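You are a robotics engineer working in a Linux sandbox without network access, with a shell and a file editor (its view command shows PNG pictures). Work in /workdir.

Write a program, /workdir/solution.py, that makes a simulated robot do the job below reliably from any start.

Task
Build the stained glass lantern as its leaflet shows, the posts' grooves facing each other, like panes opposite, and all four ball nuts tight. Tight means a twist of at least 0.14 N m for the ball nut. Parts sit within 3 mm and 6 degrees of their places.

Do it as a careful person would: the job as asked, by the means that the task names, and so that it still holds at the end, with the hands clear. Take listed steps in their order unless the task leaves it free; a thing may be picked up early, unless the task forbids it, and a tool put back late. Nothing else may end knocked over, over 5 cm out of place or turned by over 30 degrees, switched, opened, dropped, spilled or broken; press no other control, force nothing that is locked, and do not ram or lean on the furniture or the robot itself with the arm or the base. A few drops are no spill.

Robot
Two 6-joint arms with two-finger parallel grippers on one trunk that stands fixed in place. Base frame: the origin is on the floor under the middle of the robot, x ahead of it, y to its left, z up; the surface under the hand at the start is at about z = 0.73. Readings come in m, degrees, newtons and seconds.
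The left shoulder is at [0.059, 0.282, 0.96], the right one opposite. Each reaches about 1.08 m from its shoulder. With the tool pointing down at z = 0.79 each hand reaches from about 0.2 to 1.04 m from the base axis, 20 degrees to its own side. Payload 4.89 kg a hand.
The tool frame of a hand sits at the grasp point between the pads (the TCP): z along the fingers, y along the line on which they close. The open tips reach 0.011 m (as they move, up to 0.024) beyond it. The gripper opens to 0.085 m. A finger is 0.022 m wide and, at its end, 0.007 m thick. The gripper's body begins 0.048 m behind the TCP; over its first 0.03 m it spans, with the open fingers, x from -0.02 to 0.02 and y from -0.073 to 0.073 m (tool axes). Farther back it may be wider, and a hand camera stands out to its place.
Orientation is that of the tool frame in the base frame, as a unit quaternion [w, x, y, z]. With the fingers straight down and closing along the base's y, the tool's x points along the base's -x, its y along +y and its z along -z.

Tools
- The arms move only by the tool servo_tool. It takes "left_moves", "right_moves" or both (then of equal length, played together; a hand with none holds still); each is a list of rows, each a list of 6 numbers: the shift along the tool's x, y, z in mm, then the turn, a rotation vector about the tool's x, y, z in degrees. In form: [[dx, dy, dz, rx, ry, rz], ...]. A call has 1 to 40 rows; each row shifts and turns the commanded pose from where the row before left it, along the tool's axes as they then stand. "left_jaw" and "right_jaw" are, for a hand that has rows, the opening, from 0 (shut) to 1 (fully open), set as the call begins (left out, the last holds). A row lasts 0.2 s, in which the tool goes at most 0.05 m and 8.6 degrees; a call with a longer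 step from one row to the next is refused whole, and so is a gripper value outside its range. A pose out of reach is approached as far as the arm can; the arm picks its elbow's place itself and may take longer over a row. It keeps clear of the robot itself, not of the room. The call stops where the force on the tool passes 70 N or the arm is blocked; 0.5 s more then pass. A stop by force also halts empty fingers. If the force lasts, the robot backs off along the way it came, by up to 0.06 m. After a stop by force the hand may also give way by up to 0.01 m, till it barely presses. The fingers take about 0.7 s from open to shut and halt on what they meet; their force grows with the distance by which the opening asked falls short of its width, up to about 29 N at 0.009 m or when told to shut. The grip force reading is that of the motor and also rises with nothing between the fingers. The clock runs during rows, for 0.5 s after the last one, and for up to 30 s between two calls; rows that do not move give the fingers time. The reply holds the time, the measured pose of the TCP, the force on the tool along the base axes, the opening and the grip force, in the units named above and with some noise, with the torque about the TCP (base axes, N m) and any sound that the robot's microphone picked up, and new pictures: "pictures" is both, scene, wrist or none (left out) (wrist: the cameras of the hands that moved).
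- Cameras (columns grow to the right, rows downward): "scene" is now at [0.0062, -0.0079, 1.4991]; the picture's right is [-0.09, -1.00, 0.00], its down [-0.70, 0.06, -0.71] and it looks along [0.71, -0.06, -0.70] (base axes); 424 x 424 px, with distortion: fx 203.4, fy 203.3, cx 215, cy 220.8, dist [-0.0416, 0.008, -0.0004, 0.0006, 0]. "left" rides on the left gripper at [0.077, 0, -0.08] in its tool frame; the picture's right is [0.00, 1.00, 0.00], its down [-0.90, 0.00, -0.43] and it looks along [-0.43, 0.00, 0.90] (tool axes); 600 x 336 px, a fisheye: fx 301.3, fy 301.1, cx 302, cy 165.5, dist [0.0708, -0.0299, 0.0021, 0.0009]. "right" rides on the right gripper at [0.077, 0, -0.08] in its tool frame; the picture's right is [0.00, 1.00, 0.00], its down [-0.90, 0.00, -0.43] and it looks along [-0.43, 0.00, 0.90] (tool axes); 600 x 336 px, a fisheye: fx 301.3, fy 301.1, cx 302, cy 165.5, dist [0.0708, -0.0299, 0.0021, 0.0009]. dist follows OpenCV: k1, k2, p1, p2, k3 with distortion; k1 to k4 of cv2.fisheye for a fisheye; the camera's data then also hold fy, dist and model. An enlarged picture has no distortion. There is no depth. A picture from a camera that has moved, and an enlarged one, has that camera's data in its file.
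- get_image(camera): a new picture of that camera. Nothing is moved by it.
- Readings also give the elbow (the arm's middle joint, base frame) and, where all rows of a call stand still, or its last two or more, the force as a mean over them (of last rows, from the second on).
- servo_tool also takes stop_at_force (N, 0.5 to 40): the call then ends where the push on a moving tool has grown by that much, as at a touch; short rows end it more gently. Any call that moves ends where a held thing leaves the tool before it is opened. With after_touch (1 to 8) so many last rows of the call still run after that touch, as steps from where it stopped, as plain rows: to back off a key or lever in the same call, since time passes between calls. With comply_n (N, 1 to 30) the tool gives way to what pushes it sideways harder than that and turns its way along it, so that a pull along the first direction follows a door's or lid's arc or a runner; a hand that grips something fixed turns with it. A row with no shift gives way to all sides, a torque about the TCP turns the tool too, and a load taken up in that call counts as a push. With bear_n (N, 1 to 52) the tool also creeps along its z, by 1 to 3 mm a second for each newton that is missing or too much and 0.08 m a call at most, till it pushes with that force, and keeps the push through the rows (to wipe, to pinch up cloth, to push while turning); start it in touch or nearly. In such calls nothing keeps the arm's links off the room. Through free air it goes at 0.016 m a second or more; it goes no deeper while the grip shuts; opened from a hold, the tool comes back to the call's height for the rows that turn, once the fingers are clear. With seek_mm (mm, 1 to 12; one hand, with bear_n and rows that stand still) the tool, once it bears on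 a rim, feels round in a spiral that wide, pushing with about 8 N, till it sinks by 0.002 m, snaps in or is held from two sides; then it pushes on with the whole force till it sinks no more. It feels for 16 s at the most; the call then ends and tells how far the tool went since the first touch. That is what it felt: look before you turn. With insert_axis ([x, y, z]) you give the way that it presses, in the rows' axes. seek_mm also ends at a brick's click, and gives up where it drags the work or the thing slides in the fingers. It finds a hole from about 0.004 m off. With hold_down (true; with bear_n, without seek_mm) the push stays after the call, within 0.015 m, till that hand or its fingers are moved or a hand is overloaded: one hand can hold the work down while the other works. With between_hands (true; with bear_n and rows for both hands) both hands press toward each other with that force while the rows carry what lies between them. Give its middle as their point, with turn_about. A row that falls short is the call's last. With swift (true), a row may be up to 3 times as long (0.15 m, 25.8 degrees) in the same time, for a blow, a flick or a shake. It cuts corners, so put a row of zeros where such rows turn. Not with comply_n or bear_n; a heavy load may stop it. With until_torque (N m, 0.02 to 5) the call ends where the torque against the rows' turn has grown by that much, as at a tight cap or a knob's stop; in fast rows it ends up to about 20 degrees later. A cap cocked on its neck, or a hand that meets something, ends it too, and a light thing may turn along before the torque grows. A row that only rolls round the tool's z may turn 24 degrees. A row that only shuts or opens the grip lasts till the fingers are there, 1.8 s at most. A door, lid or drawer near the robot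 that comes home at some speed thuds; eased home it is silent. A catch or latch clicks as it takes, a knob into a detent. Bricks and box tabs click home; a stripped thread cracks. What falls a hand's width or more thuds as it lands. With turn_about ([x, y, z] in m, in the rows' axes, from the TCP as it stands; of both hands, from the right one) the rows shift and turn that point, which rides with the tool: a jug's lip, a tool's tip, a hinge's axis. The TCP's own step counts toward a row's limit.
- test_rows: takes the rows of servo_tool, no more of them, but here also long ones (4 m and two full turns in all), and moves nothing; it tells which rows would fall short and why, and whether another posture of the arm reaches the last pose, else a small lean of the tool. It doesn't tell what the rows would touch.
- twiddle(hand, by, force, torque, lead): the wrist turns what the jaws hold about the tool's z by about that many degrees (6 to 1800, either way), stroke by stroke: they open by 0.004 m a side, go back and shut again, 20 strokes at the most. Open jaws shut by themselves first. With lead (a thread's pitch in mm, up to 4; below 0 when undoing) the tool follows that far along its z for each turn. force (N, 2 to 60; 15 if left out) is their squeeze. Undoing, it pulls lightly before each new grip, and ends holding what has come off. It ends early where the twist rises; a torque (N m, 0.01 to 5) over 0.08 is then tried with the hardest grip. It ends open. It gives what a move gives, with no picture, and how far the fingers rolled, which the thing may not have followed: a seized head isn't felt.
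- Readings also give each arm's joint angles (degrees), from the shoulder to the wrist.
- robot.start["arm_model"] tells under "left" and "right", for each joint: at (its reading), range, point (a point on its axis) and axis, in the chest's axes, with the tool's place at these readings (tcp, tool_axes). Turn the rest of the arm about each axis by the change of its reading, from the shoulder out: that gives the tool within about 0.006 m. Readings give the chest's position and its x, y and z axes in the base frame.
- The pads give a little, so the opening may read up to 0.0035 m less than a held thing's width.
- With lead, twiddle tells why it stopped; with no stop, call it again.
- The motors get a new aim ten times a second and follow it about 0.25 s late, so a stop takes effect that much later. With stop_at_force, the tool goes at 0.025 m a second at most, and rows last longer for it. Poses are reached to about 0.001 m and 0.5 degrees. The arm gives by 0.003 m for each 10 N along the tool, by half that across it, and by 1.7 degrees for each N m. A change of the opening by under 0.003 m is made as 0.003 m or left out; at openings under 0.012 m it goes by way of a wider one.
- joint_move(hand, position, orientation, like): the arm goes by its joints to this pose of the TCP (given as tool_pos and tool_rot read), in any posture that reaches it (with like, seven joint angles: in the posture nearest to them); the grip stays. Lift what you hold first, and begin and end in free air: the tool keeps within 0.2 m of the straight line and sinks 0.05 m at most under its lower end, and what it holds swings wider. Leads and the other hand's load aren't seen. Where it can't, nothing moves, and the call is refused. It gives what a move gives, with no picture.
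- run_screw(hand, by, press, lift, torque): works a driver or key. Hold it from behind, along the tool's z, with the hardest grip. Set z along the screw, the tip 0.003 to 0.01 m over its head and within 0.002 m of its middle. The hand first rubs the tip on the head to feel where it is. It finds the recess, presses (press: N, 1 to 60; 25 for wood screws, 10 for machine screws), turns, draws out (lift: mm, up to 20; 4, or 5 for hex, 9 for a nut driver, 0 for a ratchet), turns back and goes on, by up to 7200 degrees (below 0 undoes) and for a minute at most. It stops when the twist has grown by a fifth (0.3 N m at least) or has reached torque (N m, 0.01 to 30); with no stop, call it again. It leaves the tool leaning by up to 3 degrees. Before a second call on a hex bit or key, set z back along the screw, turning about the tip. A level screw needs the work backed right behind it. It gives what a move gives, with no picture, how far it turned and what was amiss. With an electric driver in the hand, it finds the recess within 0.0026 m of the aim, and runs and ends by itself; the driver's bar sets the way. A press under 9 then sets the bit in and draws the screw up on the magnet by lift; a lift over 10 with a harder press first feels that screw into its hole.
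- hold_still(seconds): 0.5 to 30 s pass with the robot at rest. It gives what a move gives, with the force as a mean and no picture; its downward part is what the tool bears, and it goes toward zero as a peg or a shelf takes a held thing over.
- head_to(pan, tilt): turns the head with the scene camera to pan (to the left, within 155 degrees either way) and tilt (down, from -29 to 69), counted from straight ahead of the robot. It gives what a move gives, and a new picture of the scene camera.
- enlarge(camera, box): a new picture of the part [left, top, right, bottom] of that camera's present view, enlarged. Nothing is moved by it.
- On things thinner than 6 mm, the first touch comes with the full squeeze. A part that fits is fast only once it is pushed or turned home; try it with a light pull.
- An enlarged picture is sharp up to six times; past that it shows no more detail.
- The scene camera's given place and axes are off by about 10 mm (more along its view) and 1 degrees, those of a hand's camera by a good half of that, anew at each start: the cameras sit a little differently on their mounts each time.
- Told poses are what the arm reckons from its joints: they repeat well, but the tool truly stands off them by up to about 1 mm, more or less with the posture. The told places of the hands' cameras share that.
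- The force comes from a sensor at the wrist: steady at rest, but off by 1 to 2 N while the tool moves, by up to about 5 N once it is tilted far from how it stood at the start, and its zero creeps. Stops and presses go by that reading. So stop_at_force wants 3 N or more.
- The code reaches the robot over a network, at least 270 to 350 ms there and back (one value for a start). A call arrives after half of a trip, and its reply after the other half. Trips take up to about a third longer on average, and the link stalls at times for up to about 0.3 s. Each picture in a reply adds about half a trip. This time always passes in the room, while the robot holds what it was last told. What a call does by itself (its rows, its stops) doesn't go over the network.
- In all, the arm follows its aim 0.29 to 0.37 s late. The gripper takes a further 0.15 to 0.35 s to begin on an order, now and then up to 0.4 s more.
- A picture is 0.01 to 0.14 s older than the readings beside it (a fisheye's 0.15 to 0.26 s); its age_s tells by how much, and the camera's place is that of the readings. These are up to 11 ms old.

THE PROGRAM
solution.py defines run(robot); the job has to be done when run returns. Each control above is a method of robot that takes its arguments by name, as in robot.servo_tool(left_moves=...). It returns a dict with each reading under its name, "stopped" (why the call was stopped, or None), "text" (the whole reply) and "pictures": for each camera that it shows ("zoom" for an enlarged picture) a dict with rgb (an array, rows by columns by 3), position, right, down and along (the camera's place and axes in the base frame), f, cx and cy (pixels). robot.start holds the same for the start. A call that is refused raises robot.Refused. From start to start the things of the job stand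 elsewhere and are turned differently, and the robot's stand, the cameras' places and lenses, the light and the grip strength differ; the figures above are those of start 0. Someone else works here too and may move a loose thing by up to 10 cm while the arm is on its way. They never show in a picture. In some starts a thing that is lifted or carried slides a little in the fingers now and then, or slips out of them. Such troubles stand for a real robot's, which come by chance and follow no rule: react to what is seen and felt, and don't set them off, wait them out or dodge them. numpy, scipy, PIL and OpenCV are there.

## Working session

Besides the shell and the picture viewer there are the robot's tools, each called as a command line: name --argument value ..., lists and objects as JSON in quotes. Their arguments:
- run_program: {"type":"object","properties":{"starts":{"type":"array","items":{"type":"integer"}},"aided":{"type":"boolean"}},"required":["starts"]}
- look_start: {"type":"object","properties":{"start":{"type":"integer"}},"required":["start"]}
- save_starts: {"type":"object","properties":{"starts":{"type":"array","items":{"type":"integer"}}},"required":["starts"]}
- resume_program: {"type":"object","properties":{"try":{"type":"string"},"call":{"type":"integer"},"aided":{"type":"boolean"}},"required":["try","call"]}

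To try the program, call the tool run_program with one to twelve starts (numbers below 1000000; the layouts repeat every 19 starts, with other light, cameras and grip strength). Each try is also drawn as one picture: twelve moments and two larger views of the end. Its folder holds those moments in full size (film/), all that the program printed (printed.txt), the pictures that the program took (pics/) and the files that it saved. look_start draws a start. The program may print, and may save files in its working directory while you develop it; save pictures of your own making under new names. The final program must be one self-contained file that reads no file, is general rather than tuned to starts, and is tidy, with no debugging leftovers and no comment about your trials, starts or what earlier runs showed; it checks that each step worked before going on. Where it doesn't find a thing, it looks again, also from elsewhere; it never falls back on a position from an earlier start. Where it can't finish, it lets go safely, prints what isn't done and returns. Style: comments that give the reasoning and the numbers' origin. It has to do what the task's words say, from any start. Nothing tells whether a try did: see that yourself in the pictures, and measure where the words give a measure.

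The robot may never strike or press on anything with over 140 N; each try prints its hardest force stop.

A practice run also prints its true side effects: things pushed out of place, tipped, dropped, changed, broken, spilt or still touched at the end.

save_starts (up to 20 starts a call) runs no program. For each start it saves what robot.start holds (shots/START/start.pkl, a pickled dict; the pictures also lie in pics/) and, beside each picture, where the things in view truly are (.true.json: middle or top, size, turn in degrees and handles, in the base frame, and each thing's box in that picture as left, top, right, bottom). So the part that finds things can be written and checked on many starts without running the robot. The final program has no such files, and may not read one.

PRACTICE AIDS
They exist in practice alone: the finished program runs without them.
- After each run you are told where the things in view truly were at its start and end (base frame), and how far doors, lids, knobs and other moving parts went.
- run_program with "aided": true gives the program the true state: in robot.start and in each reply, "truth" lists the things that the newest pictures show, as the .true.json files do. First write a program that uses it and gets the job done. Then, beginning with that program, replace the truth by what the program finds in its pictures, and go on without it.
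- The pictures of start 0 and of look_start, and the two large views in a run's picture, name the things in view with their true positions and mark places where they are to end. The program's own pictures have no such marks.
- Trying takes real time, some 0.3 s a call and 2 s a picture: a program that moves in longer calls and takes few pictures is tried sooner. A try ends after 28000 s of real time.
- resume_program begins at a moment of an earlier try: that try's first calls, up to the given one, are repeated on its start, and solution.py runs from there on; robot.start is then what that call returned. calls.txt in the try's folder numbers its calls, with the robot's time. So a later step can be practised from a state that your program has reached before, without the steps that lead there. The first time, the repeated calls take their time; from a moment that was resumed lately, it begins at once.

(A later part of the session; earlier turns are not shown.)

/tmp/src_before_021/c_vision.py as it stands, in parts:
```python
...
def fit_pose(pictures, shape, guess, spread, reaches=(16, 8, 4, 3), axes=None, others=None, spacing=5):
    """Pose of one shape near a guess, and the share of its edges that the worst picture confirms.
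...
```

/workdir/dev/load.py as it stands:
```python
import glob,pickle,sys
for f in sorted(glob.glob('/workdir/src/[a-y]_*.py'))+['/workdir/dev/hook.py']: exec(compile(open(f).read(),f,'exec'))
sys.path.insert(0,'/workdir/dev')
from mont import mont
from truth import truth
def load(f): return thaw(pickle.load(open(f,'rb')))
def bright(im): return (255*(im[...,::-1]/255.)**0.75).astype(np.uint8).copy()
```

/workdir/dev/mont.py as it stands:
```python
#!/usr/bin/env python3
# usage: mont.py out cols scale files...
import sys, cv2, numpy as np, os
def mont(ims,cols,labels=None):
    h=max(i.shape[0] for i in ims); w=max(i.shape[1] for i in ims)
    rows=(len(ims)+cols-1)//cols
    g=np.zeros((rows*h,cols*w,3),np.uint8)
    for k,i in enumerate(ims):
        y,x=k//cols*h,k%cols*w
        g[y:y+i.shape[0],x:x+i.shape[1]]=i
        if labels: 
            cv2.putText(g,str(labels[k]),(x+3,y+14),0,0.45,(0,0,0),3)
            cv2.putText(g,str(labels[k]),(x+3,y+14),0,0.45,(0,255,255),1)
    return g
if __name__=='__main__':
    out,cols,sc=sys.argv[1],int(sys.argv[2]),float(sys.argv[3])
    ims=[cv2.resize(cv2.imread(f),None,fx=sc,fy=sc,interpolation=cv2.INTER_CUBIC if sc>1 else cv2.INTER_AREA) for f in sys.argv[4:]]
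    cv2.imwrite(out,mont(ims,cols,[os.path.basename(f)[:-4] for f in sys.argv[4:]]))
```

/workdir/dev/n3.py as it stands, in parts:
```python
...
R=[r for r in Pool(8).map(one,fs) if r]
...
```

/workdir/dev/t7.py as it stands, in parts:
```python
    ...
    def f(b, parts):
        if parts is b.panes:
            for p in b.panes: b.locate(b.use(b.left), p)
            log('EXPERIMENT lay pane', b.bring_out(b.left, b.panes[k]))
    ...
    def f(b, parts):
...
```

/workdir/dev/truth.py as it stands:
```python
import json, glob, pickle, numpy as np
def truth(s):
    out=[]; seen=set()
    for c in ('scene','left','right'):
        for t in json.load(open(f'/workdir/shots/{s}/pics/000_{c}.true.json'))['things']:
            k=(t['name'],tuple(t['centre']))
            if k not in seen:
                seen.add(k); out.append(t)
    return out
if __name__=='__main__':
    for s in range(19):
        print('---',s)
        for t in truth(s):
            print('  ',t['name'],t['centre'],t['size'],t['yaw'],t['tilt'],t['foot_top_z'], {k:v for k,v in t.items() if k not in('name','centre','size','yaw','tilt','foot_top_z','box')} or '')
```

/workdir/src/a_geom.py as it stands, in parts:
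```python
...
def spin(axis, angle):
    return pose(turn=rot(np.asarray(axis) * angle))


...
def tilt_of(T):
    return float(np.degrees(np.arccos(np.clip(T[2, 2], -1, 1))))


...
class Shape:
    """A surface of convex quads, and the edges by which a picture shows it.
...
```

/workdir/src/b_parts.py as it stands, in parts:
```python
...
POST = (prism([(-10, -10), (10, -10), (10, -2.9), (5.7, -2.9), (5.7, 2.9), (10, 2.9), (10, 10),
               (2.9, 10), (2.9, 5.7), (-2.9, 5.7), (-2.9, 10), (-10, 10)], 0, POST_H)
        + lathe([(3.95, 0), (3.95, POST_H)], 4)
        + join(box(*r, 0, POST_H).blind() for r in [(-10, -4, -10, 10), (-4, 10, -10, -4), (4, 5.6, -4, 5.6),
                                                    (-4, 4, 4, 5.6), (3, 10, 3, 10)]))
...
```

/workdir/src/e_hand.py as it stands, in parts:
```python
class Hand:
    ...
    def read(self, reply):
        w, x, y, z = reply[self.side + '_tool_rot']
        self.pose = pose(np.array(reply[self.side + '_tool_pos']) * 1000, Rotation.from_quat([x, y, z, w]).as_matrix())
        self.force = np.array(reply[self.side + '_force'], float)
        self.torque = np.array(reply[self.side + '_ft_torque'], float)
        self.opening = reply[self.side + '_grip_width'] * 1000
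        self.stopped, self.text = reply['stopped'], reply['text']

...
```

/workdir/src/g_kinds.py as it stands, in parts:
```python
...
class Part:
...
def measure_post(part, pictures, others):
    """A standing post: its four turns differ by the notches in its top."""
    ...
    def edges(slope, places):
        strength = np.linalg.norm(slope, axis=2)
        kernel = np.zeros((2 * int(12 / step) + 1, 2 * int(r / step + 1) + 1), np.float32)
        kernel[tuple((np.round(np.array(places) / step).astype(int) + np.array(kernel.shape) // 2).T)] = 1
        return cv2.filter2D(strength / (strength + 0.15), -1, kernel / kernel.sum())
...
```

```bash
cd /workdir; grep -e "post" runs/025_start85/log.txt | grep -e measure -e close_on -e sits -e held | cut -c1-150; sed -n '/^def measure_post/,$p' src/g_kinds.py; ls runs/025_start85/ov | grep post | tr '\n' ' '
```

```text
measure post 1 [527.09 264.67 739.81] yaw 163.61 tilt 0.04 q 0.84 moved [-3.99  2.92 -0.19] 0.4s
 close_on #207 post 1 tool [527.5 265.  847. ] yaw 73.58 tilt 179.84 held [-0.37  0.    0.51] F [-0.4  0.   0.5] T [  0. -60.   0.] open 20.0 
 held post 1 q 0.77 [-0.22 -0.55  0.37] [ 0.48  0.36 -0.  ] open 20.0
 held post 1 q 0.83 [0.02 0.04 0.03] [-0.01  0.08 -0.  ] open 20.0
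 held post 1 q 0.78 [-0.02 -0.03  0.14] [-0.   -0.01 -0.09] open 20.0
 sits post 1 q 0.95 [-0.33  0.59 -1.06] [ 0.03 -0.05  0.31]
measure post 2 [514.78 222.35 740.02] yaw 73.54 tilt 0.12 q 0.83 moved [-4.91  3.1   0.02] 0.2s
 close_on #247 post 2 tool [514.6 223.1 845.5] yaw -106.26 tilt 179.74 held [-0.07  0.   -0.53] F [-0.4 -0.6  0.4] T [ 80. -50.  10.] open 20.0 
 held post 2 q 0.91 [-0.66 -0.14  1.16] [0.18 0.26 0.31] open 20.0
 held post 2 q 0.87 [ 0.39 -0.04 -0.14] [ 0.02  0.16 -0.04] open 20.0
 held post 2 q 0.91 [-0.04 -0.01 -0.07] [ 0.02 -0.05  0.03] open 20.0
 sits post 2 q 0.95 [ 0.76 -0.28 -0.76] [-0.04  0.24  0.92]
measure post 3 [507.91 179.41 740.33] yaw 168.07 tilt 0.13 q 0.28 moved [-0.39  2.66  0.33] 0.2s
measure post 3 [502.67 180.53 738.97] yaw -16.89 tilt 0.08 q 0.71 moved [ 4.36 -0.22  8.97] 0.7s
 close_on #292 post 3 tool [502.2 179.6 846.7] yaw 73.74 tilt 179.64 held [0.02 0.   0.72] F [-0.3  0.   0.5] T [  0. -60.  10.] open 20.0 
 held post 3 q 0.55 [-0.79 -0.42  1.29] [0.44 0.38 0.37] open 20.0
 held post 3 q 0.57 [ 0.05  0.01 -0.28] [-0.03 -0.09 -0.29] open 20.0
 held post 3 q 0.57 [-0.03  0.08  0.03] [-0.04  0.02 -0.01] open 20.0
 sits post 3 q 0.61 [ 0.18 -0.51 -0.57] [-0.11 -0.21  0.23]
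measure post 4 [495.44 136.58 740.05] yaw 73.99 tilt 0.16 q 0.36 moved [-1.47  2.33  0.05] 0.2s
measure post 4 [489.79 138.1  739.84] yaw 72.99 tilt 0.09 q 0.89 moved [ 2.87 -0.15  9.84] 0.7s
 close_on #341 post 4 tool [489.8 138.1 846.6] yaw 163.45 tilt 179.54 held [-0.1   0.    0.36] F [-0.2 -0.4  0.4] T [ 40. -10.  40.] open 20.0 
 held post 4 q 0.84 [-0.53 -0.67  1.04] [ 0.57  0.4  -0.01] open 20.0
 held post 4 q 0.90 [-0.34  0.09  0.41] [-0.06 -0.05  0.  ] open 20.0
 held post 4 q 0.92 [0.01 0.03 0.01] [-0.03  0.02 -0.01] open 20.0
 sits post 4 q 0.95 [ 0.49 -1.18 -2.63] [ 0.39 -0.08  0.54]
def measure_post(part, pictures, others):
    """A standing post: its four turns differ by the notches in its top."""
    top = Shape(POST.vertices, POST.faces, POST.edges[(POST.vertices[POST.edges[:, :2], 2] > 1).all(1)])
    bar = lathe([(10, 0), (10, POST_H), (0, POST_H)], 4) + lathe([(3.85, POST_H - 0.1), (3.85, POST_H)], 4)
    guess = part.pose
    if part.astray:
        plain = [in_colour(p, 'beech') for p in pictures]
        guess = max((flat((*at(part.pose)[:2] + (x, y), pictures[0].hand.table + z), yaw)
                     for x in range(-14, 15, 4) for y in range(-14, 15, 4) for z in (0, BOARD) for yaw in range(0, 90, 18)),
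                    key=lambda T: sum(agreement(p, bar.placed(T)) for p in plain))
    T = max((fit_pose(pictures, bar, shift(x, y) @ guess, (3, 3, 1, 0.3, 0.3, 5), (24, 12, 6), others=others, spacing=8)
             for x, y in [(0, 0), (3, 0), (-3, 0), (0, 3), (0, -3)]), key=lambda r: r[1])[0]
    T = max((fit_pose(pictures, top, T @ spin(Z, k), (0.3, 0.3, 0.5, 0.01, 0.01, 1), (4, 3), spacing=3)
             for k in range(0, 360, 90)), key=lambda r: r[1])[0]
    return fit_pose(pictures, POST, T, (0.5, 0.5, 1, 0.3, 0.3, 1), (6, 4, 3), others=others)


def measure_pane(part, pictures, others):
    """A pane in its slot, where it leans to one side or the other. One that fell may stand on the rails against its neighbour."""
    def best(guesses):
        return max((fit_pose(pictures, PANE, part.pose @ T, (3, 3, 1, 2, 0.3, 2), (20, 10, 5, 3), part.pose, others)
                    for T in guesses), key=lambda r: r[1])
    found = best(shift(x, y) @ spin(X, lean) for lean in (-2, 2) for x in (-3, 3) for y in (-5, 0, 5))
    if found[1] > 0.65:
        return found
    return max(found, best(shift(0, y, z) @ spin(X, lean) for lean in (-26, -18, -10, 0, 10, 18, 26)
                           for y in (-10, -3, 3, 10) for z in (0, 14)), key=lambda r: r[1])


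def colours(part, pictures, others):
    """The tints of a pane's glass on a 5 mm grid, with NaN where no picture shows it well."""
    grid = np.array([[(x, 0, PANE_H / 2 + z) for z in range(-45, 46, 5)] for x in range(-30, 31, 5)])
    face, out = apply(part.pose, grid.reshape(-1, 3)), np.full((grid.size // 3, 2), np.nan)
    for picture in pictures:
        if abs(unit(at(picture.camera) - face.mean(0)) @ part.pose[:3, 1]) > 0.12:
            view = inv(picture.camera)
            uv = picture.project(face)
            seen = picture.holds(uv) & ~hidden(apply(view, face), (picture.cover() + others).placed(view))
            out[seen] = against_table(picture)[tuple(uv[seen, ::-1].astype(int).T)][:, :2]
    return out.reshape(*grid.shape[:2], 2)


def follow(part, picture, guess, spread, axes=None, others=None):
    """Pose of a part near a guess from one picture, and how sure that is."""
    picture = copy(picture)
    picture.plain = part.type == 'nut'
    return fit_pose([picture], part.kind.shape, guess, spread, (20, 10, 5, 3), axes, others)


def lead_end(along, across, step):
    """For a patch in which a lead runs down the rows, from its two slopes: how much each spot looks like the
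    middle of the lead's round end. Its sides have to lead up to there unbroken, and not go on."""
    def edges(slope, places):
        strength = np.linalg.norm(slope, axis=2)
        kernel = np.zeros((2 * int(12 / step) + 1, 2 * int(r / step + 1) + 1), np.float32)
        kernel[tuple((np.round(np.array(places) / step).astype(int) + np.array(kernel.shape) // 2).T)] = 1
        return cv2.filter2D(strength / (strength + 0.15), -1, kernel / kernel.sum())
    r = PANE_T / 2
    inside, beyond = np.arange(-12, 0, step), np.arange(r, 2 * r, step)
    cap = [edges(along * c + across * s, [(r * c, r * s)]) for c, s in (rot(Z * a)[:2, 0] for a in range(-50, 51, 25))]
    return (np.mean(cap, axis=0) + edges(across, [(a, b) for a in inside for b in (-r, r)])
            - edges(across, [(a, b) for a in beyond for b in (-r, r)]) - 2 * edges(along, [(a, 0) for a in inside]))


def measure_edge_on(part, picture):
    """A pane that is held by its faces is only a line to the camera. Three marks on that line tell how it has
    slid and turned: its two ends, and the glint on the top corner, 1.4 mm short of that corner's middle."""
    r, step = PANE_T / 2, 0.2
    corners = apply(part.taken, [(s * (PANE_W / 2 - r), 0, z) for s in (-1, 1) for z in (r, PANE_H - r)])
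    steps, sides, pads = np.arange(-34, 16, step), np.arange(-4, 4.1, step), shift(z=tip_z(PANE_T) - 6)
    slopes, offsets, margins = [], [], []
    for which, sign, glint in ((X + Z, 1, False), (X - Z, 1, True), (-X - Z, -1, False)):
        corner = max(corners, key=lambda c: c @ which)
        way = sign * unit(np.cross(Y, corner - at(picture.hand.mount)))
        uv = picture.project(apply(picture.tool, corner + steps[:, None, None] * way + sides[:, None] * Y))
        patch = cv2.remap(picture.logs, *uv.T.reshape(2, len(steps), -1).astype(np.float32), cv2.INTER_LINEAR,
                          borderMode=cv2.BORDER_REPLICATE)
        along, across = np.gradient(patch, step, axis=(0, 1))
        if glint:
            score = cv2.blur(-along[..., 2], (9, 5))[:, np.abs(sides) < 0.7].max(1)
        else:
            score = lead_end(along, across, step)[:, np.abs(sides) < 1.5].max(1)
        score[steps < (-22 if sign < 0 else -12)] = -1
        best = steps[score.argmax()]
        margins.append(score.max() - score[np.abs(steps - best) > 2.5].max())
        offsets.append(best - (1.4 if glint else 0.3))
        slopes.append((way[0], way[2], np.radians(way @ np.cross(Y, corner - at(pads)))))
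    # Each mark is good to 0.3 mm and the pose at the grasp to 1 mm and 1 degree, unless the pane has slid out.
    J = np.array(slopes)
    for slide in (1, 10):
        x, z, turn = np.linalg.solve(J.T @ J + np.diag([0.3, 0.3 / slide, 0.3]) ** 2, J.T @ offsets)
        if z < 2:
            break
    pads = picture.tool @ pads
    T = pads @ shift(x, 0, z) @ spin(Y, turn) @ inv(pads) @ picture.tool @ part.taken
    return inv(picture.tool) @ follow(part, picture, T, (0, 0.5, 0, 0.2, 0, 0.4), pads)[0], min(margins[0], margins[2]) + 0.1


def measure_held(part, picture):
    """Pose of a part in the tool frame. Between the flat pads it can only slide along x and z and turn about y."""
    if part.width == PANE_T:
        return measure_edge_on(part, picture)

    def attempt(x, z, turn, spread):
        return follow(part, picture, pads @ shift(x, 0, z) @ spin(Y, turn) @ inv(pads) @ picture.tool @ part.taken, spread, pads)
    pads = picture.tool @ shift(z=tip_z(part.width) - 6)
    may_turn = part.type != 'nut'           # its outline hardly shows a turn, and its glints feign one
    T, quality = attempt(0, 0, 0, (1, 0.7, 0.7, 0.3, 0.5 + 0.5 * may_turn, 0.4))
    if quality < 0.75:
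        slid = max((attempt(x, z, turn, (3, 0.7, 3, 0.5, 0.5 + 4.5 * may_turn, 0.7))
                    for x in (-4, 0, 4) for z in (0, 5) for turn in {-8 * may_turn, 0, 8 * may_turn}), key=lambda r: r[1])
        if slid[1] > max(quality + 0.1, 0.5):
            T, quality = slid
            part.taken = inv(picture.tool) @ T
    return inv(picture.tool) @ T, quality
036_post1.jpg 037_post1.jpg 038_f_post1.jpg 039_h_post1.jpg 041_h_post1.jpg 042_h_post1.jpg 045_f_post1.jpg 046_post2.jpg 047_post2.jpg 048_f_post2.jpg 049_h_post2.jpg 051_h_post2.jpg 052_h_post2.jpg 055_f_post2.jpg 056_post3.jpg 057_post3.jpg 060_post3.jpg 061_post3.jpg 062_f_post3.jpg 063_h_post3.jpg 065_h_post3.jpg 066_h_post3.jpg 069_f_post3.jpg 070_post4.jpg 071_post4.jpg 074_post4.jpg 075_post4.jpg 076_f_post4.jpg 077_h_post4.jpg 079_h_post4.jpg 080_h_post4.jpg 083_f_post4.jpg 
```

```bash
cd /workdir && o=runs/025_start85/ov; python3 dev/mont.py /tmp/m.png 4 0.6 $o/056_post3.jpg $o/057_post3.jpg $o/060_post3.jpg $o/061_post3.jpg $o/062_f_post3.jpg $o/063_h_post3.jpg $o/069_f_post3.jpg $o/083_f_post4.jpg; grep -h "^measure post" runs/02[1-5]_*/log.txt | awk '{for(i=1;i<=NF;i++) if($i=="q") print $(i+1)}' | sort -n | awk '{c[int($1*10)]++} END{for(k=0;k<11;k++)print k/10, c[k]}'
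```

```text
0 
0.1 1
0.2 5
0.3 4
0.4 
0.5 
0.6 7
0.7 65
0.8 84
0.9 6
1 1
```

View /tmp/m.png

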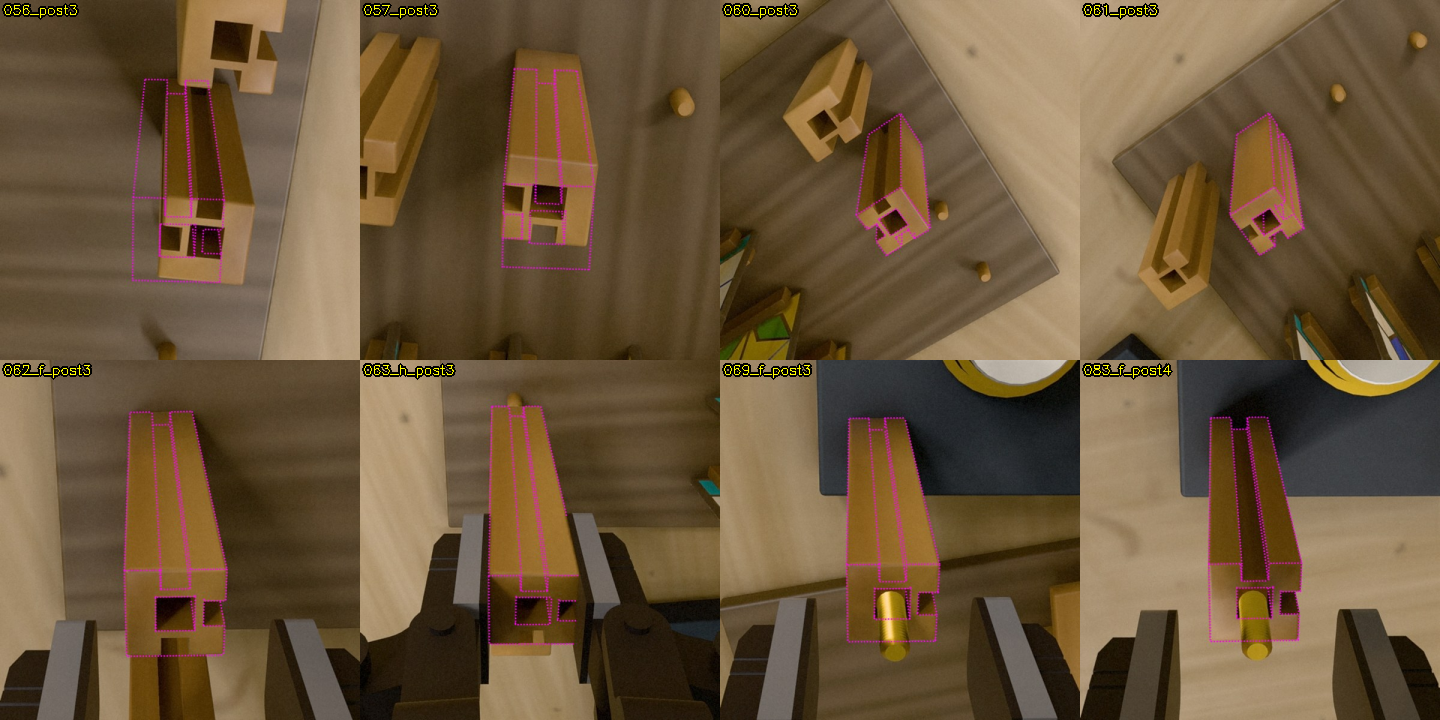

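```bash
cd /workdir && sed -n '/^class Shape/,/^def lathe/p' src/a_geom.py; sed -n '/^def prism/,$p' src/a_geom.py; cat > dev/q18.py <<'E'
exec(open('/workdir/dev/load.py').read())
from multiprocessing import Pool
V=POST.vertices[POST.edges[:,:2]]
m=np.abs(V[...,:2]).min(2); M=np.abs(V[...,:2]).max(2)
G=Shape(POST.vertices,POST.faces,POST.edges[((m<3)&(M>5)).all(1)&(V[...,2].max(1)>1)])
def ev(P,T,others):
    return np.array([[fit_pose([p],G,T@spin(Z,k),(0.3,0.3,0.5,.01,.01,.5),(4,3),others=others,spacing=3)[1] for p in P] for k in (0,90,180,270)])
def job(f):
    if '_m_' in f:
        part,P,others,*_=load(f)
        if tilt_of(part.pose)>10: return None
        T,q=measure_post(part,P,others)
        if q<0.5: return None
    else:
        part,p,guess,others=load(f); P=[p]
        T,q=fit_pose(P,POST,guess,(1,1,.3,.3,.3,.7),(20,10,5,3),others=others)
        if tilt_of(T)>10: return None
    E=ev(P,T,others).mean(1)
    return f[5:],q,E,E[0]-E[1:].max()
if __name__=='__main__':
  for pat in ('m_post','f_post'):
    fs=sorted(glob.glob('runs/02[2-5]_*/data/*_'+pat+'*'))
    with Pool(2) as p: R=[r for r in p.map(job,fs) if r]
    R.sort(key=lambda r:r[3]); print(pat,len(R),np.percentile([r[3] for r in R],[5,25,50,75]))
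    for r in R[:8]: print(r[0],'%.2f'%r[1],r[2])
E
python3 dev/q18.py
```

```text
class Shape:
    """A surface of convex quads, and the edges by which a picture shows it.

    An edge is (vertex, vertex, face, face). With faces -1 it is a crease and always shows;
    else it lies in a smooth surface and shows only where it forms the outline.
    """

    def __init__(self, vertices, faces, edges):
        self.vertices = np.asarray(vertices, float)
        self.faces = np.asarray(faces, int).reshape(-1, 4)
        self.edges = np.asarray(edges, int).reshape(-1, 4)

    def __add__(self, other):
        nv, nf = len(self.vertices), len(self.faces)
        edges = other.edges + [nv, nv, nf, nf]
        edges[other.edges < 0] = -1
        return Shape(np.vstack([self.vertices, other.vertices]),
                     np.vstack([self.faces, other.faces + nv]), np.vstack([self.edges, edges]))

    def placed(self, T):
        return Shape(apply(T, self.vertices), self.faces, self.edges)

    def blind(self):
        """The same surface, only to hide what lies behind it."""
        return Shape(self.vertices, self.faces, [])


NOTHING = Shape(np.zeros((0, 3)), [], [])


def join(shapes):
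    shapes = list(shapes)
    return sum(shapes[1:], shapes[0])


def lathe(profile, sides=24, crease=30):
def prism(outline, z0, z1):
    """The walls over a closed outline."""
    n = len(outline)
    vertices = [(x, y, z) for z in (z0, z1) for x, y in outline]
    pairs = [(k, (k + 1) % n) for k in range(n)]
    edges = [e for a, b in pairs for e in ((a, b, -1, -1), (a + n, b + n, -1, -1), (a, a + n, -1, -1))]
    return Shape(vertices, [(a, b, b + n, a + n) for a, b in pairs], edges)


def box(x0, x1, y0, y1, z0, z1):
    walls = prism([(x0, y0), (x1, y0), (x1, y1), (x0, y1)], z0, z1)
    return Shape(walls.vertices, np.vstack([walls.faces, [(0, 1, 2, 3), (4, 5, 6, 7)]]), walls.edges)

m_post 114 [0.17 0.22 0.29 0.35]
025_start85/data/055_m_post3.pkl 0.70 [0.45 0.24 0.42 0.87]
023_start81/data/053_m_post4.pkl 0.87 [0.91 0.57 0.12 0.81]
022_start73/data/027_m_post1.pkl 0.76 [0.86 0.73 0.22 0.58]
022_start74/data/053_m_post4.pkl 0.85 [0.84 0.58 0.21 0.69]
022_start67/data/076_m_post4.pkl 0.80 [0.93 0.77 0.31 0.61]
022_start67/data/045_m_post1.pkl 0.83 [0.94 0.78 0.19 0.68]
025_start87/data/031_m_post1.pkl 0.79 [0.89 0.73 0.19 0.58]
023_start72/data/039_m_post2.pkl 0.84 [0.92 0.59 0.25 0.75]
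f_post 222 [-0.08  0.05  0.11  0.38]
025_start85/data/056_f_post3.pkl 0.60 [0.24 0.19 0.63 0.91]
025_start85/data/063_f_post3.pkl 0.59 [0.28 0.23 0.56 0.92]
025_start88/data/061_f_post4.pkl 0.86 [0.76 0.69 0.46 0.94]
022_start70/data/068_f_post4.pkl 0.83 [0.75 0.72 0.28 0.91]
022_start72/data/058_f_post3.pkl 0.87 [0.83 0.97 0.54 0.83]
025_start84/data/077_f_post4.pkl 0.82 [0.83 0.85 0.47 0.96]
023_start82/data/044_f_post1.pkl 0.83 [0.83 0.95 0.31 0.7 ]
022_start71/data/034_f_post1.pkl 0.84 [0.83 0.7  0.43 0.95]
```

```bash
cd /workdir; ls; ls src dev; wc -l src/*.py; ls runs | tail -30
```

```text
dev
pics
runs
shots
solution.py
src
start0
view
dev:
_res.py
build.sh
c1.py
c2.py
c3.py
d1.py
d2.py
ed.py
fit0.py
grip.py
hook.py
lg.sh
lib0.py
load.py
m1.py
meas1.py
meas2.py
meas3.py
meas4.py
meas5.py
mont.py
n1.py
n10.py
n2.py
n3.py
n4.py
n5.py
n6.py
n7.py
n8.py
n9.py
p1.py
p2.py
p20.py
p21.py
p22.py
p23.py
p24.py
p3.py
q1.py
q10.py
q11.py
q12.py
q13.py
q14.py
q15.py
q16.py
q17.py
q18.py
q2.py
q5.py
q6.py
q7.py
q8.py
q9.py
res.sh
room.py
showlog.py
st.py
t1.py
t2.py
t3.py
t4.py
t5.py
t6.py
t7.py
truth.py
v1.py
v2.py
v3.py
v4.py
v5.py
v6.py
v7.py

src:
a_geom.py
b_parts.py
c_vision.py
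d_arm.py
e_hand.py
f_survey.py
g_kinds.py
h_scene.py
i_handling.py
j_job.py
k_run.py
   156 src/a_geom.py
    97 src/b_parts.py
   145 src/c_vision.py
   117 src/d_arm.py
   233 src/e_hand.py
   167 src/f_survey.py
   354 src/g_kinds.py
   280 src/h_scene.py
   288 src/i_handling.py
   410 src/j_job.py
    19 src/k_run.py
  2266 total
022_start68
022_start69
022_start70
022_start71
022_start72
022_start73
022_start74
022_start75
023_start67
023_start69
023_start72
023_start76
023_start77
023_start78
023_start79
023_start80
023_start81
023_start82
025_start36
025_start37
025_start57
025_start60
025_start61
025_start80
025_start83
025_start84
025_start85
025_start86
025_start87
025_start88
```

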